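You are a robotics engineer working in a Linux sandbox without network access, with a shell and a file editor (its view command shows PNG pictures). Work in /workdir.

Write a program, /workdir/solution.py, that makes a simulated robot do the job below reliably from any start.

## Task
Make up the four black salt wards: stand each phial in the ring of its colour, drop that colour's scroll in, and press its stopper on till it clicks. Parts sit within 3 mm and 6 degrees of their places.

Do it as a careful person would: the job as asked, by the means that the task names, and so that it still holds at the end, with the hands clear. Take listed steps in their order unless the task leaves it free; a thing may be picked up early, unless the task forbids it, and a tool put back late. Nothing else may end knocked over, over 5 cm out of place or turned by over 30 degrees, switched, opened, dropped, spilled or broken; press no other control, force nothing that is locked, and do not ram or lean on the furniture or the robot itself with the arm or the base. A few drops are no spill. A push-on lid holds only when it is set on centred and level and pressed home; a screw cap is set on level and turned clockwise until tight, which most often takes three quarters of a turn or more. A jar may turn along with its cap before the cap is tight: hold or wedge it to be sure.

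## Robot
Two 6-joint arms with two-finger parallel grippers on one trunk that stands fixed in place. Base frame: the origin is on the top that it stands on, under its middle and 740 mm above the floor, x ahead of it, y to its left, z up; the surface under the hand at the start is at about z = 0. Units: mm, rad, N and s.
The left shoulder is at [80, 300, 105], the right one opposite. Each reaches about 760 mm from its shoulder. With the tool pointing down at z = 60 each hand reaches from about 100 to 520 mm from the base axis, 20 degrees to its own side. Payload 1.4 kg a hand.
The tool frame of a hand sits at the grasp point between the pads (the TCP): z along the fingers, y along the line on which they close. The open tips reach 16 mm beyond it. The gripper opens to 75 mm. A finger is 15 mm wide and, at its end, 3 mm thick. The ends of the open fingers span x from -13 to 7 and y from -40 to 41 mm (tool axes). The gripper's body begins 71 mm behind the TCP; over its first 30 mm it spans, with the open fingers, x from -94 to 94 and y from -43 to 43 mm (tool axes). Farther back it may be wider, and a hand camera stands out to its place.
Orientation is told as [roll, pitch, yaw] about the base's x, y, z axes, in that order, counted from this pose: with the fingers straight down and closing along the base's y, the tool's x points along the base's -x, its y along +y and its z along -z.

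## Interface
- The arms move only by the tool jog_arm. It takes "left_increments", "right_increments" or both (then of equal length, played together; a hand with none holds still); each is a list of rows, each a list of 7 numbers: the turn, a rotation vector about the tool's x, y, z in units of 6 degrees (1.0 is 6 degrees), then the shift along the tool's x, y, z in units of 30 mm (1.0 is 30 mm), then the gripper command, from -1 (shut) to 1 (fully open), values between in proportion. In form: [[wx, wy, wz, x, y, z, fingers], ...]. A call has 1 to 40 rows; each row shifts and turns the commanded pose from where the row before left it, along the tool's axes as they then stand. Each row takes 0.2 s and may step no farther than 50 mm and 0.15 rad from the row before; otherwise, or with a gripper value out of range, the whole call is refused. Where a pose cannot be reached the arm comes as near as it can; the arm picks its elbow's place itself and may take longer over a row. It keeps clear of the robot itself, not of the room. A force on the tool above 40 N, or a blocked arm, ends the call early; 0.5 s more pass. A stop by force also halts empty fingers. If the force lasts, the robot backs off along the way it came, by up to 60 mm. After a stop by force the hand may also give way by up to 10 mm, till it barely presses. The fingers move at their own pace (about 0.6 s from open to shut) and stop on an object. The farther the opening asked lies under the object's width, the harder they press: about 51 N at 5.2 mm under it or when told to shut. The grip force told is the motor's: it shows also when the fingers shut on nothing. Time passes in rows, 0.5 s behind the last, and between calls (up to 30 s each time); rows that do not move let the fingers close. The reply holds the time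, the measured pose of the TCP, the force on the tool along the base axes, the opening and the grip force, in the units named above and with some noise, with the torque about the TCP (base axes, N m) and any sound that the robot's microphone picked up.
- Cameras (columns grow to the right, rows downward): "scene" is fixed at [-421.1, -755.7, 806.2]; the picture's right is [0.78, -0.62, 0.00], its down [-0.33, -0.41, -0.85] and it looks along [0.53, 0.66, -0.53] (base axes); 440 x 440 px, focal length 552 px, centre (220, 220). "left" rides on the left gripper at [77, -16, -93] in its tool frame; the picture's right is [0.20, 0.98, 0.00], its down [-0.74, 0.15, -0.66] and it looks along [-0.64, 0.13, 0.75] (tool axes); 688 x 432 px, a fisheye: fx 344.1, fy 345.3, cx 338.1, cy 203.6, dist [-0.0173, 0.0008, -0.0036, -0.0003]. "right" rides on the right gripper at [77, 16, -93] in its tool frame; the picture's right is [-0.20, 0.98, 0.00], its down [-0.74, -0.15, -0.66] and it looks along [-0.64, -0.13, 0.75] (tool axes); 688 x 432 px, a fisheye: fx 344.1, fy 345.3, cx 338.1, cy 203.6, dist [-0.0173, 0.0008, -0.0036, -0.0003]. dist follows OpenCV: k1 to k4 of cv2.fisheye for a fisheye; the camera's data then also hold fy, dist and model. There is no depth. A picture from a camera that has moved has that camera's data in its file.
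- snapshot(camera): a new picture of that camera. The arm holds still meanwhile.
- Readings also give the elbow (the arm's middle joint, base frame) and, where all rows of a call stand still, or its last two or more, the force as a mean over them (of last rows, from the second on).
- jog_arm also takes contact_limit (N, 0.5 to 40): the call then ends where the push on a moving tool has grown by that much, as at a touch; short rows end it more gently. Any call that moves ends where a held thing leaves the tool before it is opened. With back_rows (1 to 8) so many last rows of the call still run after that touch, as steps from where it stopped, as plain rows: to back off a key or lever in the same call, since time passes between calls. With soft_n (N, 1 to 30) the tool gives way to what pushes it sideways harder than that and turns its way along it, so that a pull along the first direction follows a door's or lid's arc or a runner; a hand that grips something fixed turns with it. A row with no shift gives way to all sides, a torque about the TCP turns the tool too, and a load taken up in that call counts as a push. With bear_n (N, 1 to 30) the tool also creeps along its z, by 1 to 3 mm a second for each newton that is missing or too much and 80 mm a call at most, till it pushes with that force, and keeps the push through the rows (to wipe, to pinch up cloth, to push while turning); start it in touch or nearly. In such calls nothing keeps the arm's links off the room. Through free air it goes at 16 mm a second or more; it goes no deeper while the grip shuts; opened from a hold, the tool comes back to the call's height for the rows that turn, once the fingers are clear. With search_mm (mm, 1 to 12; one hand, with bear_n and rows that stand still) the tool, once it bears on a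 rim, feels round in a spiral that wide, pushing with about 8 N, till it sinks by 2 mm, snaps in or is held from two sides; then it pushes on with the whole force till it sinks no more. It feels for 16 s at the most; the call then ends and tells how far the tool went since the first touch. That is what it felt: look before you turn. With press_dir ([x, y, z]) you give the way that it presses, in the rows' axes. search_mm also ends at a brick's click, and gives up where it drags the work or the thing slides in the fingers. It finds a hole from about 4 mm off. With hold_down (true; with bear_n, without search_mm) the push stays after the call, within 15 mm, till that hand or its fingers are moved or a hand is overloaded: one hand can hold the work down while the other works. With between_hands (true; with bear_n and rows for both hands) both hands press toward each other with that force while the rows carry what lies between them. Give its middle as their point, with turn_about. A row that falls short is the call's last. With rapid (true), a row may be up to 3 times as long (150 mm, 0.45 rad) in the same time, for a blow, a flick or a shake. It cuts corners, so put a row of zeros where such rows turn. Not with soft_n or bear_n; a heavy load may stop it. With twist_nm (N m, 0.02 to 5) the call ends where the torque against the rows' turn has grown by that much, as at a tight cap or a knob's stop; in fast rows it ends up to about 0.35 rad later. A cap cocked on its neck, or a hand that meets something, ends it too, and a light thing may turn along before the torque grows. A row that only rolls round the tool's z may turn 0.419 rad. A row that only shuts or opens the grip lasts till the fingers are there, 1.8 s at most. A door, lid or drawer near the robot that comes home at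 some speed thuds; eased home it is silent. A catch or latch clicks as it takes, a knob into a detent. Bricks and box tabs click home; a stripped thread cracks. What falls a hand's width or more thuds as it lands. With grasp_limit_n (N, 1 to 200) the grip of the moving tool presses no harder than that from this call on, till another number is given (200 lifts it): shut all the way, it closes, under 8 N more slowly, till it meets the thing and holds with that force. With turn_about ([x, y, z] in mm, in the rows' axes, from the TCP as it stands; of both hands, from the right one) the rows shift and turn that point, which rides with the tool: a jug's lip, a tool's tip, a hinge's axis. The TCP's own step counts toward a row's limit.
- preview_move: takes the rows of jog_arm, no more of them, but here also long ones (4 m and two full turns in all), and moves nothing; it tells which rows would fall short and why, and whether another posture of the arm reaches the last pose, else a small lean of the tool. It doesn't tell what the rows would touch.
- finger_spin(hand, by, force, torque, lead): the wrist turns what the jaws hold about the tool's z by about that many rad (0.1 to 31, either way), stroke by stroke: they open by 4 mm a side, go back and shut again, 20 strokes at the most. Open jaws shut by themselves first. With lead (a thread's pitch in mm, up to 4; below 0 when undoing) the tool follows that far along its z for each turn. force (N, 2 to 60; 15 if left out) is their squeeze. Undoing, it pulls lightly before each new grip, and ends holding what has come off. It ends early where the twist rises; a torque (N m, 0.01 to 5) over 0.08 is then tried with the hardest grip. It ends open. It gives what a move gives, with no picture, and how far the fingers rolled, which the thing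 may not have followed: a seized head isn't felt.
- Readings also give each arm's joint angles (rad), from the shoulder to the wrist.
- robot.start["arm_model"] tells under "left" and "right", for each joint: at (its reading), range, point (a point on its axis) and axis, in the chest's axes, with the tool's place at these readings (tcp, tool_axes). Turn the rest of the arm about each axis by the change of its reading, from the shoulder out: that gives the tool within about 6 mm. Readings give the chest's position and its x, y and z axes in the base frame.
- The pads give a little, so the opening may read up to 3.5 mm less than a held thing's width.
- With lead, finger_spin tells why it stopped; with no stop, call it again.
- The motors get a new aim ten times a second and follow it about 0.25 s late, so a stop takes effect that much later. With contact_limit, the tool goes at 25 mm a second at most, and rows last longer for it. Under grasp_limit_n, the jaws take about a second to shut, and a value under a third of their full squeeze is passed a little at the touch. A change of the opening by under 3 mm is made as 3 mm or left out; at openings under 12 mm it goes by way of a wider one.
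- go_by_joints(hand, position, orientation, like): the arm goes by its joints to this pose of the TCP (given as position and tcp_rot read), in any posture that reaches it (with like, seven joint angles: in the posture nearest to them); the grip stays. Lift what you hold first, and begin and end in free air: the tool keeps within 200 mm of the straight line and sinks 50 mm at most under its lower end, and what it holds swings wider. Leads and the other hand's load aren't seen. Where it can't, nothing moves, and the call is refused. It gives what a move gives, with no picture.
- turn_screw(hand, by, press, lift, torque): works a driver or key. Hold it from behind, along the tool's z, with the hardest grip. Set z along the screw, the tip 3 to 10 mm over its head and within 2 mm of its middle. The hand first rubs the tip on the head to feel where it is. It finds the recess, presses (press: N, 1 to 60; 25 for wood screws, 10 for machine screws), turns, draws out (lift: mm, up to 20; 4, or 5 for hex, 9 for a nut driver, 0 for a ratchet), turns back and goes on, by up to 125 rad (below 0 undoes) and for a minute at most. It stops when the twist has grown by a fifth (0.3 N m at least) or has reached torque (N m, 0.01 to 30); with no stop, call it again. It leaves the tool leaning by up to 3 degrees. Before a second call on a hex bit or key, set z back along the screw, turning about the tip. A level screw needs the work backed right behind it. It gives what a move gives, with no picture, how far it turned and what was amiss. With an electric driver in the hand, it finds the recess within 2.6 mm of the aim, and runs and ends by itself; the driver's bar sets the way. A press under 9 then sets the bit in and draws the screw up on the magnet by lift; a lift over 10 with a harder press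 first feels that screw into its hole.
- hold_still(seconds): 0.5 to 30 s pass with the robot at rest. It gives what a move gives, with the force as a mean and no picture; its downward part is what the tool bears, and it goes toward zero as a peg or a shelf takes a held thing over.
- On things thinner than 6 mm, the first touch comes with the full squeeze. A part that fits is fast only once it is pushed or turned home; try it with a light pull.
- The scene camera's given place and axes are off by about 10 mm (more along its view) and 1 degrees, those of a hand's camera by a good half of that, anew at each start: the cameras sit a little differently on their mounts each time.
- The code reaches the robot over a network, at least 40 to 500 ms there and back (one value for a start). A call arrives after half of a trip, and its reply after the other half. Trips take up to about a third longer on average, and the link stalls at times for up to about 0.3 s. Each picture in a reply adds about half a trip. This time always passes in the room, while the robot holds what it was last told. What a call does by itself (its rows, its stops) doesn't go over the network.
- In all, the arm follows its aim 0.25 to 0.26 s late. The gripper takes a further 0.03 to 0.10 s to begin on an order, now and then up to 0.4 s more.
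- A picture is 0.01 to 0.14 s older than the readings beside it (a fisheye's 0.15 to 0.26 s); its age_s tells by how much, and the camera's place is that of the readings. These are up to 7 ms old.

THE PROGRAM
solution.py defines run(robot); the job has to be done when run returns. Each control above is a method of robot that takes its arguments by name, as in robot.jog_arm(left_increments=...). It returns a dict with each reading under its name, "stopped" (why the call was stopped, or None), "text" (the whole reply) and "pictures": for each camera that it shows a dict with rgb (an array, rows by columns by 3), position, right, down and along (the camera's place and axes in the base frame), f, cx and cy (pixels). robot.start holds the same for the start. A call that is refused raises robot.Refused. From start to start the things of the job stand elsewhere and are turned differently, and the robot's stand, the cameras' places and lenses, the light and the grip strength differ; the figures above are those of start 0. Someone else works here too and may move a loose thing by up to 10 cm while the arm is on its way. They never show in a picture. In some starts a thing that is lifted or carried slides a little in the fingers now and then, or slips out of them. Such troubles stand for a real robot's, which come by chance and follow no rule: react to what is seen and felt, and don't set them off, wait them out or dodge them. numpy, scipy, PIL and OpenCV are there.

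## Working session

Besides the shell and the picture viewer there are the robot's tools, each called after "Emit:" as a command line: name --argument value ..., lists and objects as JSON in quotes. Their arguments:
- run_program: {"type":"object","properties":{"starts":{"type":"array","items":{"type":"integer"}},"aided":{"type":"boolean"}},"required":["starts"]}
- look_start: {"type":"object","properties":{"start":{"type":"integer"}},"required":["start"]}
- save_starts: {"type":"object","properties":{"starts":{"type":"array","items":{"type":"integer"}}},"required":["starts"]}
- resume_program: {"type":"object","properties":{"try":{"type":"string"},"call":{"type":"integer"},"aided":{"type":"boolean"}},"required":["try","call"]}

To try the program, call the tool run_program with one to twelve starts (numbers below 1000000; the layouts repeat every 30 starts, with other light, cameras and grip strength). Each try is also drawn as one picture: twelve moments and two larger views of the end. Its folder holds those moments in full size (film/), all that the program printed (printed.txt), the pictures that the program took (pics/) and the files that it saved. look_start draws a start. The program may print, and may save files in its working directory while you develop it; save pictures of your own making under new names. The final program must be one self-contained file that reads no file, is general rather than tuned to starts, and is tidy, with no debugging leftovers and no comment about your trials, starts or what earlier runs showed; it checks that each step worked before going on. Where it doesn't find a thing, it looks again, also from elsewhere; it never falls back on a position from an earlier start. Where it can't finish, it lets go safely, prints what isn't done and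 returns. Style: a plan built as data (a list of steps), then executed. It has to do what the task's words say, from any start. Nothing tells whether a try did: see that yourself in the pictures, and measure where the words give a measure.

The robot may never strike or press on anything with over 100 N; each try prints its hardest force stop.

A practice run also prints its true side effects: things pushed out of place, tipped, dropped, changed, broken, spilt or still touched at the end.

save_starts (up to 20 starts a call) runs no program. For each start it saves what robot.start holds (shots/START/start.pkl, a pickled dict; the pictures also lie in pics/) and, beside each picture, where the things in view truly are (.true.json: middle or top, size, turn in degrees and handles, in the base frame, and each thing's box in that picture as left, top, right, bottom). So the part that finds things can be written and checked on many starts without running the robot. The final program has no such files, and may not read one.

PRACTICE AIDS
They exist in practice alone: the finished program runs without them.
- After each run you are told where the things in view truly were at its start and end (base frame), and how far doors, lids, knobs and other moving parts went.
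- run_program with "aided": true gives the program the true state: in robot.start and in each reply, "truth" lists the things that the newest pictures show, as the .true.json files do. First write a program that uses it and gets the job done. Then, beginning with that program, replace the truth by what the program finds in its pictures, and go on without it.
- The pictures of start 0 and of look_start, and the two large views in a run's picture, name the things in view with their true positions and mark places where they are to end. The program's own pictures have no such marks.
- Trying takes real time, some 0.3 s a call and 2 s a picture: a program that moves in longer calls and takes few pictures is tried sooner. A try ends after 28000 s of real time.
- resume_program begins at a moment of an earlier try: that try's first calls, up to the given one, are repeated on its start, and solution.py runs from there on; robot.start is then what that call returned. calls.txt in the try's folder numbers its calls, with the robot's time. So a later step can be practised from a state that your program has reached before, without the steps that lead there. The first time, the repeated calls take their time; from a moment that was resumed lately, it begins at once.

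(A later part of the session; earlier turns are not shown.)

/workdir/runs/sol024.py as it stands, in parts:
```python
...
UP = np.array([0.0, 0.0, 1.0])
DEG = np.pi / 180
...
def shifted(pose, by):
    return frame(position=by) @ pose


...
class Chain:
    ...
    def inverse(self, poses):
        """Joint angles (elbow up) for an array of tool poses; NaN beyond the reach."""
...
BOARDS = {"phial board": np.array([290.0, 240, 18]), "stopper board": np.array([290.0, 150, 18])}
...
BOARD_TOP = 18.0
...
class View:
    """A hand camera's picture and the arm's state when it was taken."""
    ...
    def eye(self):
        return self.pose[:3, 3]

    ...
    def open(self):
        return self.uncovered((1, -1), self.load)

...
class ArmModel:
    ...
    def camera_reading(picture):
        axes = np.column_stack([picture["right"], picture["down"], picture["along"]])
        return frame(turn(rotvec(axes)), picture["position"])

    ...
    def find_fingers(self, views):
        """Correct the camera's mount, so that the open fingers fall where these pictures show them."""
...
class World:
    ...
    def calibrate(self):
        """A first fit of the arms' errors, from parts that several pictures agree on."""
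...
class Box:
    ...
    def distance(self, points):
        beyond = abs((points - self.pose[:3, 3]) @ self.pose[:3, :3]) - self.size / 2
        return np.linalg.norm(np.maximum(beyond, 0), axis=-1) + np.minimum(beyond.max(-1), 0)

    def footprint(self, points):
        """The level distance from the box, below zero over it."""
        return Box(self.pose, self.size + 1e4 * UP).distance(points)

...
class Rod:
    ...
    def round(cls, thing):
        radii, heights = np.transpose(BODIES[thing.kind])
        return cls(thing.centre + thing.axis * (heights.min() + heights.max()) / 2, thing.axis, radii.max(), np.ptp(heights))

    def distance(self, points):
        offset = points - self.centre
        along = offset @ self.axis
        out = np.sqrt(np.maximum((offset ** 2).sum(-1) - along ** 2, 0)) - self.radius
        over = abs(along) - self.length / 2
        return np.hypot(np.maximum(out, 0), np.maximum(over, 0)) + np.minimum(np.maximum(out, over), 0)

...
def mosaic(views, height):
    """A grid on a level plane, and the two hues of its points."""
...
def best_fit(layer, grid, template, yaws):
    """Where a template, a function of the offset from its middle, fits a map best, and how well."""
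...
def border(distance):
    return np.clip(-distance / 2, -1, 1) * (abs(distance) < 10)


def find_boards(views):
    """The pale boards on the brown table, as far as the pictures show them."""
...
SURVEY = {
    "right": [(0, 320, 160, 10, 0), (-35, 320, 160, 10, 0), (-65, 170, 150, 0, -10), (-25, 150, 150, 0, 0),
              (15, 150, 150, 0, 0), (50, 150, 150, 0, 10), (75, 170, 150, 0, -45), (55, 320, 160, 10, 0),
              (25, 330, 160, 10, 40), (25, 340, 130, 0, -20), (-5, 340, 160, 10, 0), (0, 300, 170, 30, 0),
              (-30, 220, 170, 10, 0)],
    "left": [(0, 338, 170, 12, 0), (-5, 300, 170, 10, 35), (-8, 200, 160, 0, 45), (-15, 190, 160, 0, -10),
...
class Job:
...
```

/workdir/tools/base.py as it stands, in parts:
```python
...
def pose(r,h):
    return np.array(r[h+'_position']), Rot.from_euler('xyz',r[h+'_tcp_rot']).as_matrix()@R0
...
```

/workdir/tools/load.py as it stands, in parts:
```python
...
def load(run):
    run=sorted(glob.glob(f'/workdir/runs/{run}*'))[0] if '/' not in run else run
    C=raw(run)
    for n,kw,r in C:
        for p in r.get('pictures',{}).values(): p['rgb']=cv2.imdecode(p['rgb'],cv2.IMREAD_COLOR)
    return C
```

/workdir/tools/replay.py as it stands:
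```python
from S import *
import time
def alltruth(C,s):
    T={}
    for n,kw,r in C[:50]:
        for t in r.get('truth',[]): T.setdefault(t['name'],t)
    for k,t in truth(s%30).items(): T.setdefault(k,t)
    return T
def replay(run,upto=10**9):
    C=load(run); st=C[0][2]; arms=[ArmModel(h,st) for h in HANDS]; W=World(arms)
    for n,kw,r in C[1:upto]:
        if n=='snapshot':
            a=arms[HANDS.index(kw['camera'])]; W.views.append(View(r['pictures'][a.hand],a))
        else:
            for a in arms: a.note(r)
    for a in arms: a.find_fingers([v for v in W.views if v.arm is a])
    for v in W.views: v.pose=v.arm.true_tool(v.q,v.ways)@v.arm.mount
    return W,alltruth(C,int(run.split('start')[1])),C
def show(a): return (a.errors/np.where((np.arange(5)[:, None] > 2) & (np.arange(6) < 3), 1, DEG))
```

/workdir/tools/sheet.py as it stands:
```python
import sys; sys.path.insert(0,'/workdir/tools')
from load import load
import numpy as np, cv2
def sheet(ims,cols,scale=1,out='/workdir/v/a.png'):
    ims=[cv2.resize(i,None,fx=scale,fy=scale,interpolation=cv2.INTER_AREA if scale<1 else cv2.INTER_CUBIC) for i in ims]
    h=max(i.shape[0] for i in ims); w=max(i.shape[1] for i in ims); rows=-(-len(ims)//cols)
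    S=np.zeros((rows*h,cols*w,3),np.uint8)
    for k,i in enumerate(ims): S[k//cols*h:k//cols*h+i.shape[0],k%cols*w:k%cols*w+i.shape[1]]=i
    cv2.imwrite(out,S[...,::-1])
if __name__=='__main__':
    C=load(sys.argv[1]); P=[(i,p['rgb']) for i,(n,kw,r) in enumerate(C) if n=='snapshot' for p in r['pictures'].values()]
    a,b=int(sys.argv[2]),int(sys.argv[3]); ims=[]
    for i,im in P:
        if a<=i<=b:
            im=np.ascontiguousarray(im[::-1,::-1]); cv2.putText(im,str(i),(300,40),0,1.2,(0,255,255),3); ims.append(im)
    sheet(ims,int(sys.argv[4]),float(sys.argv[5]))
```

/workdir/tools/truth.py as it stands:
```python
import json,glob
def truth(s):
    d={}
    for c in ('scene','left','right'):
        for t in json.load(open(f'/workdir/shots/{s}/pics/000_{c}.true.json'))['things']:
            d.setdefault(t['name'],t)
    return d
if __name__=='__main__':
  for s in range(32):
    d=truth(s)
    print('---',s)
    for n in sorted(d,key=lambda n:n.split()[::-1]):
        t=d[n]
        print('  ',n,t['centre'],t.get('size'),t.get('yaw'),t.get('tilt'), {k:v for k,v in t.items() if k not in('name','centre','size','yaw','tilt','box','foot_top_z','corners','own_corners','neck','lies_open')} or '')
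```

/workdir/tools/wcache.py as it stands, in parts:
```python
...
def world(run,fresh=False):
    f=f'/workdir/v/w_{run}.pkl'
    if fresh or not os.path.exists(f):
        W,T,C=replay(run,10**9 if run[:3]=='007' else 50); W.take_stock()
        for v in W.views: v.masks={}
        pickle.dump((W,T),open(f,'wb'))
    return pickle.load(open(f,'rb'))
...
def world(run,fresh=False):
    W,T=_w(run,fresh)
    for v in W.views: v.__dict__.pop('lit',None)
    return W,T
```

```bash
cd /workdir && cat tools/rec.py tools/build.py tools/tp.py tools/rp.py tools/st.sh; df -h /workdir; du -sh runs
```

```text
import pickle as _pickle, time as _time
np.set_printoptions(precision=2, suppress=True, linewidth=200)
class Recorder:
    def __init__(self, robot):
        self._r = robot; self.start = robot.start; self.Refused = robot.Refused
        self.calls = [('start', {}, self._slim(robot.start))]
    def _slim(self, r):
        r = dict(r)
        r['pictures'] = {c: {**p, 'rgb': cv2.imencode('.png', p['rgb'])[1]} for c, p in r.get('pictures', {}).items()}
        return r
    def __getattr__(self, name):
        f = getattr(self._r, name)
        def call(**kw):
            r = f(**kw); self.calls.append((name, kw, self._slim(r))); return r
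        return call
    def save(self):
        d = _pickle.dumps(self.calls)
        for i in range(0, len(d), 35000000): open('calls.%02d' % (i // 35000000), 'wb').write(d[i:i + 35000000])
def log(*a):
    with open('log.txt', 'a') as f: print(*a, file=f)
import glob,sys,re
final='--final' in sys.argv; args=[a for a in sys.argv[1:] if a!='--final']
parts=[open(f).read().rstrip('\n') for f in sorted(glob.glob('/workdir/src/[a-z]_*.py'))]
extra=[open(f).read().rstrip('\n') for f in args]
src='\n\n\n'.join(parts+extra)+'\n'
if final: src=''.join(l for l in src.splitlines(True) if not l.rstrip().endswith('# DBG'))
compile(src,'solution.py','exec')
open('/workdir/solution.py','w').write(src)
print(src.count('\n'),'lines')
# tp.py SEED STARTS.. : pure planning on truth worlds (seed>0: things shifted at random)
from S import *
import pickle,time
class R: pass
def make(s,rng,shift=0):
    R.start=pickle.load(open(f'/workdir/shots/{s}/start.pkl','rb')); J=Job(R); W=J.world; T=truth(s)
    box=lambda t,size,d=0: Box(frame(turn((t['yaw']+d)*DEG*UP),t['centre']),size)
    for n in BOARDS: W.boxes[n]=box(T[n],BOARDS[n],90)
    H=W.boxes['holder']=box(T['soapstone holder'],HOLDER)
    if 'ward set leaflet' in T:
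        t=T['ward set leaflet']; W.leaflet=Box(frame(turn((t['yaw']+90)*DEG*UP),np.multiply(t['centre'],[1,1,0]))@frame(turn([0,LEAFLET_LEAN,0]),[-96.5,0,0])@frame(position=LEAFLET*[.5,0,.5]),LEAFLET)
    for i,c in zip(rng.permutation(4),COLOURS): W.things['ring',c]=Thing('ring',c,apply(H.pose,np.array([(i-1.5)*54,0,16])))
    for k,c in itertools.product(FITS,COLOURS):
        t=T.get(f'{c} {k}')
        if not t: continue
        a=np.cos(t['tilt']*DEG)*UP+np.sin(t['tilt']*DEG)*bearing(rng.uniform(0,6.3))
        p=np.array(t['centre']); W.things[k,c]=Thing.resting(k,c,p,(4 if k=="phial" else W.floor_at(p)),a)
    for key,t in list(W.things.items()):
        if shift and t.kind in('stopper','scroll') and rng.random()<.6:
            for _ in range(30):
                p=t.centre+rng.uniform(40,100)*bearing(rng.uniform(0,6.3))
                if min(np.linalg.norm((p-o.centre)[:2]) for o in W.things.values())>40 and W.floor_at(p,20)==W.floor_at(p,-20)==round(t.floor) and min(np.linalg.norm((p-a.chain.base)[:2]) for a in J.arms)>90 and p[0]>110 and (not W.leaflet or W.leaflet.distance(p)>25 and p[0]<W.leaflet.pose[0,3]):
                    W.things[key]=Thing(*key,p,t.axis); break
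    for a in J.arms: a.q=a.polar(*PARKED[a.hand])
    return J
def play(J):
    W,P=J.world,J.planner; out=[]
    def go(arm,pose):
        o=J.arms[1-J.arms.index(arm)]; o.q=o.polar(*PARKED[o.hand]); arm.q=P.route(arm,arm.joints_for(pose[None])[0])[-1]
    for k,c in itertools.product(FITS,COLOURS):
        if (k,c) not in W.things: continue
        t0=W.things[k,c]; cs=[]
        try:
            for n in range(5):
                t=W.things[k,c]; g=J.goal(k,c)
                h=min((P.first_hop(Thing(k,c,t.centre,e*t.axis),g) for e in ((1,-1) if k=='scroll' and not t.upright else (1,))),key=lambda h:h.cost)
                cs.append(h.arm.hand[0]+'%.0f'%h.cost)
                if not np.isfinite(h.cost): raise Setback('no grasp')
                a=h.arm; a.width=a.opening=open_width(k); go(a,backed(h.grasp,GRIPS[k].rise)); del W.things[k,c]
                a.load=h.thing.carried(np.linalg.inv(h.grasp)); a.width=diameter(k); a.opening=0; a.q=a.joints_for(shifted(h.grasp,.8*GRIPS[k].rise*UP)[None])[0]
                p=P.placing(a,h.target); go(a,shifted(p,(FITS[k].entry+16 if h.final else .8*GRIPS[k].rise)*UP))
                a.load=None; a.width=a.opening=open_width(k); a.q=a.joints_for(backed(p,GRIPS[k].rise)[None])[0]
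                if h.final: break
                ax=h.target.axis
                if k=='stopper' and ax[2]>.9: ax=UP
                W.things[k,c]=Thing.resting(k,c,h.target.centre,h.target.floor,ax)
            else: raise Setback('too many hops')
            if len(cs)>1 and t0.upright or len(cs)>2 or h.cost>6: out.append(f'{k[:2]}{t0.centre[:2].round()} t{np.arccos(t0.axis[2])/DEG:.0f} '+'>'.join(cs))
        except Setback as e:
            out.append(f'FAIL {t0} {t0.state.round(1)} {cs} {e}')
            for a in J.arms: a.q=a.polar(*PARKED[a.hand]); a.load=None
        W.things[k,c]=W.home(k,c)
    return out
if __name__=='__main__':
    seed=int(sys.argv[1])
    for s in map(int,sys.argv[2:]):
        t=time.time(); print(s,'; '.join(play(make(s,np.random.default_rng(seed*100+s),seed))),'%.0fs'%(time.time()-t),flush=True)
# rp.py RUN CALL : replay a run's own solution.py on its recorded calls up to CALL, pickle the job -> v/rp_RUN_CALL.pkl ; job(RUN,CALL) loads it with current src classes
import sys,pickle,io,os,types
sys.path.insert(0,'/workdir/tools')
def job(run,call):
    import S
    class U(pickle.Unpickler):
        def find_class(s,m,n): return getattr(S,n) if m=='sol' else super().find_class(m,n)
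    return U(open(f'/workdir/v/rp_{run}_{call}.pkl','rb')).load()
if __name__=='__main__':
    from load import load
    run=sys.argv[1]; stops=sorted(map(int,sys.argv[2:])); C=load(run)
    M=types.ModuleType('sol'); sys.modules['sol']=M; exec(open(f'/workdir/runs/{run}/solution.py').read(),M.__dict__); M.log=lambda *a:None
    jobs=[]; init=M.Job.__init__
    def hook(s,r): init(s,r); jobs.append(s)
    M.Job.__init__=hook
    class Fake:
        class Refused(Exception): pass
        def __init__(s): s.i=0; s.start=C[0][2]; s.calls=[]
        def __reduce__(s): return (dict,())
        def __getattr__(s,name):
            if name.startswith('__'): raise AttributeError
            def f(**kw):
                if s.i==stops[0]:
                    for v in jobs[0].world.views: v.masks={}
                    pickle.dump(jobs[0],open(f'/workdir/v/rp_{run}_{stops.pop(0)}.pkl','wb'))
                    if not stops: os._exit(0)
                s.i+=1; assert C[s.i][0]==name,(s.i,name); return C[s.i][2]
            return f
    M.main(Fake())
#!/bin/bash
# st.sh RUNPREFIX : short status of runs
for d in /workdir/runs/$1_start*; do echo "== $(basename $d): $(grep -c '^stand\|^drop\|^press' $d/log.txt) attempts; entering $(grep entering $d/log.txt | awk -F'[][]' '{split($2,a," "); printf "%.0f ", a[3]}'); hops $(grep -c ' hop ' $d/log.txt); slid $(grep -c 'slid?' $d/log.txt)"; grep -n "SETBACK\|Traceback\|in place False" $d/log.txt | cut -c1-150 | head -${2:-8}; grep LEFT $d/log.txt | cut -c1-200; done
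Filesystem      Size  Used Avail Use% Mounted on
/dev/vda        252G  8.1G   74G  10% /
4.9G	runs
```

```bash
cd /workdir && sed -n 60,150p runs/024_start144/log.txt | cut -c1-200; cat runs/024_start144/pics/005_right.json; ls runs/024_start144/.link | head; cat runs/024_start137/printed.txt; cd tools; python3 -c "
from truth import truth
T=truth(24)
for k,v in T.items(): print(k,v)
"
```

```text
   entering (0, 0) [-0.4  0.2 -8.5] 0.6
   down [-0.8 -0.3  1.4] 3.4
   view 27 rri:2 gst:1 bri:1 bsc:1 yri:0 rph:2 [ 0.04  0.04  0.01 -0.05 -0.01  0.  ]
   in place [-0.21 -0.21  1.48 -0.   -0.   -0.  ]
stand green 69
   hop green phial left lean -180 cost inf direct inf to [267.5 116.   60.7   0.    0.    1. ]
  SETBACK no grasp brings the green phial to its place
stand green 70
   route room 59.1 rows 20
   view 28 bph:0 yph:1 [-0.01 -0.01 -0.01 -0.01  0.01  0.01]
  locate ('phial', 'green') [389.11 431.41  59.42]
   route room 43.8 rows 15
   route room 44.8 rows 14
   view 29 rst:1 gst:1 gsc:1 yst:2 [ 0.02  0.01  0.01 -0.01 -0.01  0.01]
  locate ('phial', 'green') [389.12 431.39  59.42]
   found green phial 0.76 [393.06 442.85  50.     0.     0.     1.  ]
   hop green phial left lean -180 cost inf direct inf to [267.6 115.9  60.7   0.    0.    1. ]
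  SETBACK no grasp brings the green phial to its place
   route room 44.8 rows 14
   route room 43.8 rows 11
   view 30 rri:1 gst:1 gri:4 bri:2 bph:2 bsc:1 yri:3 rph:1 [-0.01 -0.03 -0.01  0.05  0.02 -0.01]
   route room 53.6 rows 11
   view 31 rri:1 rsc:1 gst:2 gri:5 bri:2 bsc:2 yri:1 rph:1 [-0.01  0.03  0.02 -0.    0.03 -0.05]
   route room 53.5 rows 20
   view 32 rri:1 gst:2 gri:3 bph:2 bsc:1 yph:1 yri:4 rph:2 [ 0.1  -0.01 -0.05  0.02  0.06  0.05]
stand green 82
   route room 44.3 rows 12
   view 33 bph:0 yph:1 [-0.02 -0.01 -0.01 -0.    0.03  0.01]
  locate ('phial', 'green') [392.98 441.6   50.32]
   route room 43.9 rows 15
   route room 44.4 rows 14
   view 34 rst:1 gst:1 gsc:0 yst:1 [ 0.    0.01  0.01 -0.01 -0.01  0.06]
  locate ('phial', 'green') [392.99 441.59  50.32]
   found green phial 0.75 [392.34 441.21  50.     0.     0.     1.  ]
   hop green phial left lean -180 cost inf direct inf to [267.3 116.2  61.1   0.    0.    1. ]
  SETBACK no grasp brings the green phial to its place
stand green 87
   route room 44.8 rows 14
   route room 42.8 rows 15
   view 35 bph:1 yph:0 [-0.02 -0.01 -0.01 -0.01  0.01  0.01]
  locate ('phial', 'green') [392.32 440.87  50.31]
   route room 43.9 rows 15
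   route room 45.6 rows 14
   view 36 rst:1 gst:1 gsc:1 yst:1 [-0.02  0.01 -0.01 -0.02  0.03 -0.02]
  locate ('phial', 'green') [392.32 440.87  50.31]
   found green phial 0.76 [392.28 440.9   50.     0.     0.     1.  ]
   hop green phial left lean -180 cost inf direct inf to [267.3 116.2  61.    0.    0.    1. ]
  SETBACK no grasp brings the green phial to its place
   route room 44.7 rows 14
   route room 44.0 rows 11
   view 37 rri:1 gst:1 gri:2 bri:2 bph:1 bsc:3 yri:2 rph:1 [-0.01 -0.    0.01  0.04 -0.06  0.03]
   route room 53.8 rows 11
   view 38 rri:1 rsc:1 gst:1 gri:4 bri:2 bsc:3 yri:1 rph:1 [-0.03  0.    0.01  0.03  0.09 -0.06]
   route room 53.1 rows 20
   view 39 rri:1 gst:1 gri:2 bph:1 bsc:1 yph:1 yri:2 rph:1 [ 0.04 -0.02 -0.02  0.01 -0.02 -0.03]
stand blue 100
   hop blue phial left lean 20 cost 0.0 direct 0.0 to [429.5 128.9  61.3   0.    0.    1. ]
   route room 31.2 rows 12
   view 40 bri:4 bph:1 yph:0 [-0.01  0.01  0.   -0.01  0.06  0.05]
   shift [ 0.04  0.05 -0.05  0.    0.   -0.  ] at [321.94 341.33  58.29  -0.    -0.01   1.  ]
   at grasp [-0.  -0.6  0.1]
   gripped 24.1 26.5 [ 0.3 -0.2  1.8]
   load (0, 0, 0) 0.95 0.91 [ 0.1  0.1 -0.2] 0.9
   view 41 bri:2 yph:1 [-0.03  0.01  0.    0.    0.04  0.07]
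   route room 27.5 rows 12
   load (0, 0, 0) 0.66 0.91 [-0.  -0.  -0.2] 0.5
   view 42 gst:1 bri:4 bsc:1 rph:1 [ 0.03 -0.   -0.02 -0.04 -0.04 -0.1 ]
   aim [-14.    8.6  85.7] lean 20 [429.4 128.9  61.4]
   load (0, 0, 0) 0.73 0.9 [0.7 0.6 0.6] 3.1
   view 43 gst:2 bri:4 bsc:1 ysc:2 rph:1 [ 0.02  0.04  0.01 -0.11 -0.09 -0.07]
   trust 3
   aim [-0.9  0.1 34.1] lean 20 [429.3 128.9  61.5]
      miss [-0.8  1.3 -1.7]
      miss [0.1 0.8 0.8]
      miss [ 1.3 -0.5  0.6]
      miss [-0.8 -0.  -2.2]
      miss [-0.8 -0.8 -0.4]
      miss [ 0.1 -0.5  1.2]
      miss [ 0.7  0.4 -0.1]
   entering (0, 0) [-0.3  0.2 -8.1] 0.6
   down [-0.6 -0.   0.4] 1.5
   view 44 gst:2 bri:1 bsc:1 ysc:2 rph:1 [ 0.02  0.02  0.   -0.04 -0.04 -0.04]
   votes blue phial 0.74 0.79 0
   in place [0. 0. 0. 0. 0. 0.]
stand yellow 125
   hop yellow phial left lean -180 cost inf direct inf to [321.3 120.5  61.5   0.    0.    1. ]
  SETBACK no grasp brings the yellow phial to its place
stand yellow 126
   route room 45.7 rows 13
   route room 45.2 rows 14
   view 45 rst:0 gst:1 gsc:1 yst:1 [-0.03  0.   -0.01 -0.03  0.01  0.04]
answer0
answer1
answer10
answer100
answer101
answer102
answer103
answer104
answer105
answer106
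setback: the right arm stopped short: stopped in row 5 (right hand): the held thing left the tool; the commanded pose is now the measured one
soapstone holder {'name': 'soapstone holder', 'centre': [346.0, 121.0, 16.0], 'size': [224.0, 68.0, 32.0], 'yaw': 5.0, 'tilt': 0, 'foot_top_z': [0.0, 32.0], 'box': [160, 205, 245, 275]}
green phial {'name': 'green phial', 'centre': [387.0, 429.0, 54.0], 'size': [25.0, 25.0, 100.0], 'yaw': -91.0, 'tilt': 0, 'foot_top_z': [4.0, 104.0], 'box': [135, 141, 148, 172]}
green scroll {'name': 'green scroll', 'centre': [500.0, -268.0, 36.0], 'size': [16.0, 16.0, 36.0], 'yaw': 164.0, 'tilt': 0, 'foot_top_z': [18.0, 54.0], 'box': [366, 292, 375, 304]}
yellow phial {'name': 'yellow phial', 'centre': [255.0, 430.0, 54.0], 'size': [25.0, 25.0, 100.0], 'yaw': -91.0, 'tilt': 0, 'foot_top_z': [4.0, 104.0], 'box': [94, 162, 107, 194]}
yellow scroll {'name': 'yellow scroll', 'centre': [555.0, -173.0, 36.0], 'size': [16.0, 16.0, 36.0], 'yaw': 99.0, 'tilt': 0, 'foot_top_z': [18.0, 54.0]}
red phial {'name': 'red phial', 'centre': [452.0, 338.0, 54.0], 'size': [25.0, 25.0, 100.0], 'yaw': -91.0, 'tilt': 0, 'foot_top_z': [4.0, 104.0], 'box': [176, 147, 186, 178]}
red scroll {'name': 'red scroll', 'centre': [158.0, -94.0, 18.0], 'size': [16.0, 16.0, 36.0], 'yaw': -151.0, 'tilt': 0, 'foot_top_z': [0.0, 36.0], 'box': [198, 330, 205, 345]}
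blue phial {'name': 'blue phial', 'centre': [320.0, 339.0, 54.0], 'size': [25.0, 25.0, 100.0], 'yaw': -91.0, 'tilt': 0, 'foot_top_z': [4.0, 104.0], 'box': [134, 169, 147, 200]}
blue scroll {'name': 'blue scroll', 'centre': [361.0, -62.0, 18.0], 'size': [16.0, 16.0, 36.0], 'yaw': -12.0, 'tilt': 0, 'foot_top_z': [0.0, 36.0], 'box': [257, 271, 264, 286]}
green stopper {'name': 'green stopper', 'centre': [398.0, -53.0, 12.0], 'size': [27.0, 27.0, 23.0], 'yaw': -175.0, 'tilt': 0, 'foot_top_z': [0.0, 23.0], 'box': [263, 263, 274, 276]}
yellow stopper {'name': 'yellow stopper', 'centre': [551.0, -268.0, 30.0], 'size': [27.0, 27.0, 23.0], 'yaw': -97.0, 'tilt': 0, 'foot_top_z': [18.0, 41.0]}
red stopper {'name': 'red stopper', 'centre': [394.0, -246.0, 30.0], 'size': [27.0, 27.0, 23.0], 'yaw': -136.0, 'tilt': 0, 'foot_top_z': [18.0, 41.0], 'box': [325, 310, 338, 324]}
blue stopper {'name': 'blue stopper', 'centre': [267.0, -235.0, 13.0], 'size': [27.0, 27.0, 23.0], 'yaw': -93.0, 'tilt': 90, 'foot_top_z': [-3.0, 29.0]}
stopper board {'name': 'stopper board', 'centre': [434.0, -246.0, 9.0], 'size': [150.0, 290.0, 18.0], 'yaw': -90.0, 'tilt': 0, 'foot_top_z': [0.0, 18.0], 'box': [291, 277, 411, 377]}
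phial board {'name': 'phial board', 'centre': [355.0, 389.0, 9.0], 'size': [240.0, 290.0, 18.0], 'yaw': -91.0, 'tilt': 0, 'foot_top_z': [0.0, 18.0], 'box': [87, 141, 212, 236]}
ward set leaflet {'name': 'ward set leaflet', 'centre': [622.0, 123.0, 133.0], 'size': [420.0, 193.0, 265.0], 'yaw': -89.0, 'tilt': 0, 'foot_top_z': [0.0, 265.0], 'box': [204, 67, 376, 234]}cat: runs/024_start144/pics/005_right.json: No such file or directory
```

```bash
cd /workdir && ls -la runs/024_start144/.link | sort -k5 -n | sed -n '1,8p;$p'; ls runs/024_start144/.link | sed 's/[0-9]*//g' | sort | uniq -c; ls runs/024_start144/pics | head -20 | tr '\n' ' '; for d in runs/024_start*; do echo $d $(grep "board " $d/log.txt | awk '{print $NF}' | tr '\n' ' ') $(grep -m8 "found .* phial" $d/log.txt | tail -4| awk -F'[][]' '{split($2,a," "); printf "%s ", a[3]}'); done; cat tools/load.py
```

```text
-rw-r--r-- 1 agent agent     0 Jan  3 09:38 up
total 2124
-rw-r--r-- 1 agent agent     5 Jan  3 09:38 pid
-rw-r--r-- 1 agent agent    63 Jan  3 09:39 call29
-rw-r--r-- 1 agent agent    63 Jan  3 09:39 call31
-rw-r--r-- 1 agent agent    63 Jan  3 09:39 call33
-rw-r--r-- 1 agent agent    63 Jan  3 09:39 call35
-rw-r--r-- 1 agent agent    63 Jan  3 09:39 call37
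drwxr-xr-x 2 agent agent 12288 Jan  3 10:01 .
    210 answer
    209 call
      1 pid
      1 up
000_left.json 000_left.png 000_right.json 000_right.png 000_scene.json 000_scene.png 002_right.json 002_right.png 004_right.json 004_right.png 007_right.json 007_right.png 009_right.json 009_right.png 012_right.json 012_right.png 014_right.json 014_right.png 017_right.json 017_right.png runs/024_start120 1.27 1.71 1.28 1.8 54. 54. 54. 60.
runs/024_start121 1.4 1.69 1.47 1.8 54. 54. 54. 54.
runs/024_start125 1.03 1.64 1.11 1.63 54. 54. 54. 54.
runs/024_start128 1.38 1.45 1.41 1.51 54. 54. 54. 54.
runs/024_start131 1.4 1.56 1.47 1.56 54. 54. 54. 54.
runs/024_start132 1.65 1.92 1.81 1.88 54. 54. 54. 54.
runs/024_start133 1.76 1.78 1.77 1.72 54. 54. 54. 54.
runs/024_start134 1.5 1.56 1.56 1.62 54. 54. 54. 54.
runs/024_start137 1.53 1.73 1.57 1.75 54. 54. 54. 54.
runs/024_start138 1.51 1.57 1.5 1.65 54. 54. 54. 54.
runs/024_start139 1.35 1.54 1.37 1.62 54. 54. 54. 54.
runs/024_start144 1.02 0.63 1.04 0.54 60. 60. 60. 60.
import pickle,cv2,glob
def raw(run): return pickle.loads(b''.join(open(f,'rb').read() for f in sorted(glob.glob(run+'/calls.[0-9p]*'))))
def load(run):
    run=sorted(glob.glob(f'/workdir/runs/{run}*'))[0] if '/' not in run else run
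    C=raw(run)
    for n,kw,r in C:
        for p in r.get('pictures',{}).values(): p['rgb']=cv2.imdecode(p['rgb'],cv2.IMREAD_COLOR)
    return C
```

```bash
cd /workdir/tools && cat S.py; cat ../runs/024_start144/pics/002_right.json; cat > frompics.py <<'EOF'
# world(RUN, SHOT): survey views rebuilt from a try's pics/ folder
from S import *
import json,glob,pickle
def pic(f):
    p=json.load(open(f)); p['rgb']=cv2.imread(f[:-4]+'png')[...,::-1].copy(); return p
def job(run,shot):
    class R: pass
    R.start=pickle.load(open(f'/workdir/shots/{shot}/start.pkl','rb')); J=Job(R)
    for arm in reversed(J.arms):
        fs=sorted(glob.glob(f'/workdir/runs/{run}/pics/*_{arm.hand}.json'))[1:1+len(SURVEY[arm.hand])]; views=[]
        for f in fs:
            p={**R.start['pictures'][arm.hand],**pic(f)}
            q=arm.chain.inverse((arm.camera_reading(p)@np.linalg.inv(arm.told_mount))[None])[0]
            arm.q,arm.ways=q,np.sign(q-arm.q); views.append(View(p,arm))
        arm.find_fingers(views); J.world.views+=views
    return J
EOF
```

```text
# from S import *  -> everything in src/
import glob as _g,sys as _s,sys
_s.path.insert(0,'/workdir/tools')
VERBOSE=[0]
def log(*a):
    if VERBOSE[0]: print(*a)
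for _f in sorted(_g.glob('/workdir/src/[a-y]_*.py')): exec(compile(open(_f).read(),_f,'exec'))
from load import load
from sheet import sheet
from truth import truth
np.set_printoptions(precision=2,suppress=True,linewidth=200)
RUNS=['007_start%d'%s for s in (94,95,101,102,103,107,108,116)]
{"position": [287.0, -285.7, 237.4], "right": [0.2073, 0.9777, 0.0333], "down": [0.6129, -0.1562, 0.7746], "along": [0.7625, -0.1402, -0.6316], "f": 344.1, "cx": 338.1, "cy": 203.6, "fy": 345.3, "dist": [-0.0173, 0.0008, -0.0036, -0.0003], "model": "fisheye", "age_s": 0.225}
```

Emit:
save_starts --starts '[144]'

```text
shots/144: start.pkl, pics/000_scene.true.json, pics/000_right.true.json, pics/000_left.true.json
```

```bash
cd /workdir/tools && cat > t40.py <<'EOF'
from frompics import *
J=job('024_start144',144); W=J.world; VERBOSE[0]=1
W.calibrate()
pickle.dump([(v.pose,) for v in W.views],open('/tmp/p.pkl','wb'))
B=find_boards(W.views)
for n,b in B.items(): print(n,b.pose[:3,3])
grid,redness,yellowness=mosaic(W.views,BOARD_TOP)
pale = np.clip((np.nanmedian(redness[yellowness > 0.25]) - redness - 0.06) / 0.06, -1, 1)
pale2 = np.nan_to_num(pale) * ((pale < 0) | (yellowness - redness > 0.06))
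f=lambda a,lo,hi: np.uint8(np.clip((np.nan_to_num(a,nan=(lo+hi)/2)-lo)/(hi-lo),0,1)*255)[::-1,::-1]
im=np.vstack([np.hstack([f(redness,0,.4),f(yellowness,0,.6)]),np.hstack([f(pale,-1,1),f(pale2,-1,1)])])
cv2.imwrite('/workdir/v/a.png',cv2.resize(im,None,fx=1.5,fy=1.5))
EOF
rm -f ../v/a.png; python3 t40.py
```

```text
   board phial board 0.97
   board stopper board 0.63
phial board [ 435. -204.    9.]
stopper board [354. 345.   9.]
```

View /workdir/v/a.png

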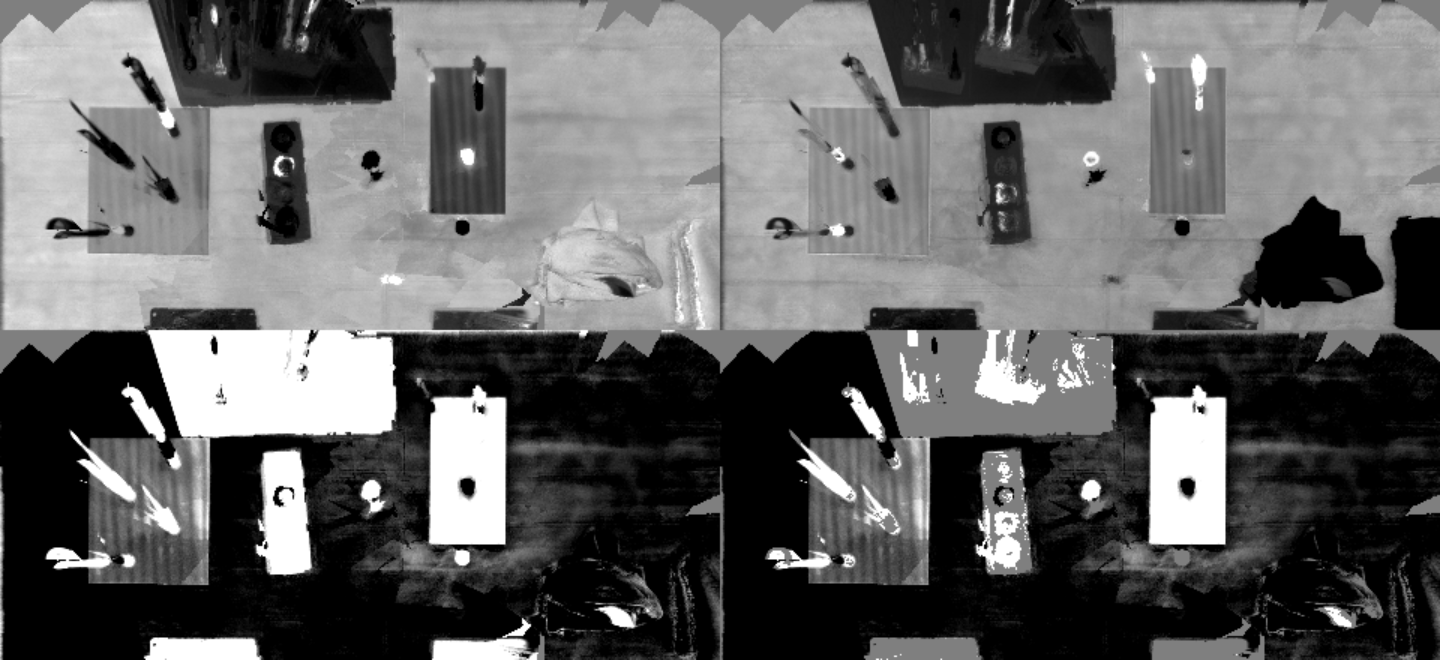

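```bash
cd /workdir/tools && (dmesg 2>/dev/null | tail -5); uptime; free -m; cat t12.py; cat wcache.py; ls -d ../runs/0[0-9][0-9]_start* | wc -l; for d in ../runs/0*_start*; do ls $d/calls.[0p]* >/dev/null 2>&1 && echo -n "$(basename $d) "; done
```

```text
 10:36:13 up  4:32,  0 users,  load average: 0.14, 2.05, 10.43
               total        used        free      shared  buff/cache   available
Mem:            3984         342        3453          13         426        3642
Swap:              0           0           0
from replay import *
import pickle
def compare(W,T):
    P=[];Q=[];N=[]
    for (k,c),th in W.things.items():
        t=T.get(str(th))
        if t: P.append(th.centre-th.axis*{'stopper':2.5,'scroll':0}.get(k,0)); Q.append(t['centre']); N.append(th)
    R=[th.centre for (k,c),th in W.things.items() if k=='ring']
    if len(R)==4: P.append(np.mean(R,0)-16*UP); Q.append(T['soapstone holder']['centre']); N.append('holder')
    P=np.array(P);Q=np.array(Q)
    f=lambda x:((P-[350,0,0])@turn(UP*x[2]/400).T+[350+x[0],x[1],0]-Q)
    x=least_squares(lambda x:f(x).ravel(),np.zeros(3),loss='cauchy').x
    return x,dict(zip(map(str,N),f(x)))
if __name__=='__main__':
  for run in sys.argv[1:] or RUNS:
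    W,T,C=replay(run,10**9 if run[:3]=='007' else 50); t=t0=t1=time.time(); W.take_stock(); S=W.sightings; keys=set(itertools.product(BODIES,COLOURS))
    x,E=compare(W,T)
    print(run,'%.1fs'%(time.time()-t1),len(S),'misfit',np.percentile([s.misfit for s in S],[50,90,100]),'gauge',x)
    if len(W.boxes)<3 or not W.leaflet: print('   BOXES',list(W.boxes),bool(W.leaflet))
    for k in sorted(keys):
        th=W.things.get(k); t=T.get(f'{k[1]} {k[0]}',{})
        if th is None: print('  MISSING',k,t); continue
        e=E.get(str(th),np.zeros(3)); tilt=np.degrees(np.arccos(th.axis[2]))
        th.score=getattr(th,"score",0)
        if th.score<.7 or abs(e).max()>(2.5 if k[0]!="phial" else 6) or abs(tilt-t.get('tilt',0))>6: print('  ',th,round(th.score,2),e.round(1),'n',sum(s.thing is th for s in S),'tilt %.0f'%tilt,t.get('tilt'))
# world(run) -> (W,T) after take_stock, cached in v/w_RUN.pkl
from replay import *
import pickle,os
def world(run,fresh=False):
    f=f'/workdir/v/w_{run}.pkl'
    if fresh or not os.path.exists(f):
        W,T,C=replay(run,10**9 if run[:3]=='007' else 50); W.take_stock()
        for v in W.views: v.masks={}
        pickle.dump((W,T),open(f,'wb'))
    return pickle.load(open(f,'rb'))
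if __name__=='__main__':
    import wcache
    for r in sys.argv[1:]: wcache.world(r,True); print(r)
_w=world
def world(run,fresh=False):
    W,T=_w(run,fresh)
    for v in W.views: v.__dict__.pop('lit',None)
    return W,T
89
007_start101 007_start102 007_start103 007_start107 007_start108 007_start116 007_start94 007_start95 008_start0 009_start2 009_start20 009_start3 012_start20 014_start13 014_start20 016_start17 017_start0 017_start10 017_start11 017_start14 017_start15 017_start6 017_start7 017_start9 019_start11 019_start16 019_start23 019_start25 019_start26 019_start27 019_start29 019_start6 020_start19 020_start2 020_start21 020_start22 020_start24 020_start28 020_start29 020_start40 021_start33 021_start38 021_start51 021_start52 022_start60 022_start63 022_start68 022_start74 022_start81 022_start82 023_start61 023_start66 023_start79 023_start84 024_start120 024_start121 024_start125 024_start128 024_start131 024_start132 024_start133 024_start138 024_start139 
```

```bash
cd /workdir/tools && cat replay.py; cat > mos.py <<'EOF'
# cache survey mosaics of runs
from replay import *
import pickle,os,frompics
for run in sys.argv[1:]:
    f=f'/workdir/v/mos_{run}.pkl'
    if os.path.exists(f): continue
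    try:
        if run=='024_start144': W=frompics.job(run,144).world; T=truth(24)
        else: W,T,C=replay(run,10**9 if run[:3]=='007' else 50)
        W.calibrate()
        pickle.dump((T,[np.float32(a) for a in mosaic(W.views,BOARD_TOP)],[np.float32(a) for a in mosaic(W.views,0)]),open(f,'wb'))
    except Exception as e: print(run,repr(e))
EOF
L=$(for d in ../runs/0*_start*; do ls $d/calls.[0p]* >/dev/null 2>&1 && echo "$(basename $d)"; done; echo 024_start144)
export OMP_NUM_THREADS=1
time (echo "$L" | xargs -P2 -n8 python3 mos.py); ls ../v/mos_* | wc -l
```

```text
from S import *
import time
def alltruth(C,s):
    T={}
    for n,kw,r in C[:50]:
        for t in r.get('truth',[]): T.setdefault(t['name'],t)
    for k,t in truth(s%30).items(): T.setdefault(k,t)
    return T
def replay(run,upto=10**9):
    C=load(run); st=C[0][2]; arms=[ArmModel(h,st) for h in HANDS]; W=World(arms)
    for n,kw,r in C[1:upto]:
        if n=='snapshot':
            a=arms[HANDS.index(kw['camera'])]; W.views.append(View(r['pictures'][a.hand],a))
        else:
            for a in arms: a.note(r)
    for a in arms: a.find_fingers([v for v in W.views if v.arm is a])
    for v in W.views: v.pose=v.arm.true_tool(v.q,v.ways)@v.arm.mount
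    return W,alltruth(C,int(run.split('start')[1])),C
def show(a): return (a.errors/np.where((np.arange(5)[:, None] > 2) & (np.arange(6) < 3), 1, DEG))
008_start0 IndexError('list index out of range')
63
numpy/_core/fromnumeric.py:3860: RuntimeWarning: Mean of empty slice.
  return _methods._mean(a, axis=axis, dtype=dtype,
numpy/_core/_methods.py:144: RuntimeWarning: invalid value encountered in scalar divide
  ret = ret.dtype.type(ret / rcount)

real	3m21.426s
user	6m27.148s
sys	0m10.240s
```

```bash
cd /workdir/tools && cat > t41.py <<'EOF'
from S import *
import pickle,glob
def fb(grid,redness,yellowness):
    wooden = np.float32(yellowness - redness > 0.06) if MODE==0 else np.float32(yellowness > 0.22)
    redness=np.nan_to_num(redness)
    around = cv2.GaussianBlur(redness * wooden, (0, 0), 5) / (cv2.GaussianBlur(wooden, (0, 0), 5) + 1e-6)
    pale = np.clip((around - redness) / K, -1, 1) * wooden
    found={}; out=[]
    while missing := BOARDS.keys() - found.keys():
        fits = {name: best_fit(pale, grid, lambda p: border(Box(np.eye(4), BOARDS[name]).footprint(p)), np.arange(0, 180, 1.5) * DEG) for name in missing}
        name = max(fits, key=lambda name: fits[name][0]); out.append({n[:2]:round(float(f[0]),2) for n,f in fits.items()})
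        found[name] = Box(shifted(fits[name][1], -UP * 9), BOARDS[name])
        pale *= found[name].distance(grid) > 12
    out.append(round(float(max(best_fit(pale, grid, lambda p: border(Box(np.eye(4), BOARDS[name]).footprint(p)), np.arange(0, 180, 3) * DEG)[0] for name in BOARDS)),2))
    return found,out
MODE=int(sys.argv[1]); K=float(sys.argv[2])
for f in sorted(glob.glob('/workdir/v/mos_*'))[::-1][:int(sys.argv[3])]:
    T,M,_=pickle.load(open(f,'rb'))
    B,out=fb(*M)
    print(f[15:-4],out,[(b.pose[:2,3]-T[n]['centre'][:2]).round() for n,b in B.items()],flush=True)
EOF
export OMP_NUM_THREADS=1; (python3 t41.py 0 0.02 14 > /tmp/a.txt &  python3 t41.py 1 0.02 14 > /tmp/b.txt; wait); cat /tmp/a.txt /tmp/b.txt
```

```text
024_start144 [{'ph': 1.18, 'st': 1.85}, {'ph': 1.18}, 0.43] [array([ 4., -3.]), array([2., 1.])]
024_start139 [{'ph': 1.59, 'st': 1.59}, {'ph': 1.59}, 0.53] [array([ 0., -3.]), array([2., 2.])]
024_start138 [{'ph': 1.44, 'st': 1.66}, {'ph': 1.44}, 0.5] [array([ 2., -3.]), array([3., 5.])]
024_start133 [{'ph': 1.68, 'st': 1.71}, {'ph': 1.68}, 0.55] [array([0., 3.]), array([6., 0.])]
024_start132 [{'ph': 1.68, 'st': 1.81}, {'ph': 1.68}, 0.57] [array([0., 0.]), array([6., 1.])]
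024_start131 [{'ph': 1.49, 'st': 1.85}, {'ph': 1.49}, 0.56] [array([0., 0.]), array([1., 4.])]
024_start128 [{'ph': 1.44, 'st': 1.51}, {'ph': 1.44}, 0.35] [array([6., 3.]), array([0., 1.])]
024_start125 [{'ph': 1.25, 'st': 1.75}, {'ph': 1.25}, 0.55] [array([ 2., -1.]), array([3., 2.])]
024_start121 [{'ph': 1.48, 'st': 1.61}, {'ph': 1.48}, 0.44] [array([ 0., -2.]), array([2., 2.])]
024_start120 [{'ph': 1.18, 'st': 1.62}, {'ph': 1.18}, 0.52] [array([6., 0.]), array([3., 1.])]
023_start84 [{'ph': 1.27, 'st': 1.87}, {'ph': 1.27}, 0.59] [array([ 1., -3.]), array([2., 7.])]
023_start79 [{'ph': 1.47, 'st': 1.61}, {'ph': 1.47}, 0.46] [array([ 3., -3.]), array([ 2., -1.])]
023_start66 [{'ph': 1.79, 'st': 1.79}, {'st': 1.79}, 0.46] [array([0., 1.]), array([ 0., -1.])]
023_start61 [{'ph': 1.59, 'st': 1.56}, {'st': 1.56}, 0.53] [array([ 2., -1.]), array([-3.,  1.])]
024_start144 [{'ph': 1.53, 'st': 1.89}, {'ph': 1.53}, 0.46] [array([1., 0.]), array([2., 1.])]
024_start139 [{'ph': 1.77, 'st': 1.79}, {'ph': 1.77}, 0.49] [array([ 0., -3.]), array([2., 2.])]
024_start138 [{'ph': 1.82, 'st': 1.33}, {'st': 0.79}, 0.47] [array([0., 2.]), array([ 5., -3.])]
024_start133 [{'ph': 1.75, 'st': 1.31}, {'st': 0.72}, 0.41] [array([6., 0.]), array([0., 3.])]
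024_start132 [{'ph': 1.77, 'st': 1.3}, {'st': 1.09}, 0.51] [array([3., 1.]), array([0., 0.])]
024_start131 [{'ph': 1.56, 'st': 1.17}, {'st': 1.02}, 0.41] [array([1., 4.]), array([0., 0.])]
024_start128 [{'ph': 1.72, 'st': 1.34}, {'st': 1.34}, 0.36] [array([0., 1.]), array([6., 0.])]
024_start125 [{'ph': 1.33, 'st': 1.78}, {'ph': 1.33}, 0.39] [array([-1., -1.]), array([3., 2.])]
024_start121 [{'ph': 1.66, 'st': 1.3}, {'st': 0.87}, 0.43] [array([2., 2.]), array([0., 1.])]
024_start120 [{'ph': 1.56, 'st': 1.77}, {'ph': 1.56}, 0.39] [array([3., 0.]), array([3., 1.])]
023_start84 [{'ph': 1.34, 'st': 1.14}, {'st': 0.65}, 0.51] [array([2., 4.]), array([4., 0.])]
023_start79 [{'ph': 1.65, 'st': 1.22}, {'st': 1.09}, 0.46] [array([ 2., -1.]), array([3., 0.])]
023_start66 [{'ph': 1.93, 'st': 1.97}, {'ph': 1.93}, 0.45] [array([ 0., -1.]), array([0., 1.])]
023_start61 [{'ph': 1.81, 'st': 1.41}, {'st': 0.99}, 0.49] [array([ 2., -1.]), array([-3.,  1.])]
```

```bash
cd /workdir/tools && sed -i 's/else np.float32(yellowness > 0.22)/else np.float32(yellowness - redness \/ 2 > 0.07)/' t41.py && export OMP_NUM_THREADS=1; (python3 t41.py 0 0.02 99 > /tmp/a.txt &  python3 t41.py 1 0.02 99 > /tmp/b.txt; wait); python3 - <<'EOF'
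import re,ast
for f in ('/tmp/a.txt','/tmp/b.txt'):
    R=[]
    for l in open(f):
        n=l.split()[0]; o=ast.literal_eval(l[len(n)+1:l.index('] [array')+1]); e=max(abs(float(x)) for x in re.findall(r'-?\d+\.',l[l.index('] [array'):]))
        R.append((list(o[1].values())[0],o[2],e,n))
    print(sorted(R)[:6]); print(max(r[1] for r in R),max(r[2] for r in R))
EOF
```

```text
[(0.48, 0.48, 4.0, '016_start17'), (1.18, 0.43, 4.0, '024_start144'), (1.18, 0.52, 6.0, '024_start120'), (1.21, 0.4, 3.0, '017_start0'), (1.25, 0.55, 3.0, '024_start125'), (1.26, 0.47, 4.0, '017_start10')]
0.75 7.0
[(1.28, 0.65, 3.0, '024_start125'), (1.44, 0.64, 3.0, '017_start0'), (1.47, 0.71, 2.0, '024_start144'), (1.5, 0.68, 5.0, '021_start33'), (1.51, 0.6, 4.0, '016_start17'), (1.51, 0.81, 3.0, '007_start108')]
0.93 6.0
```

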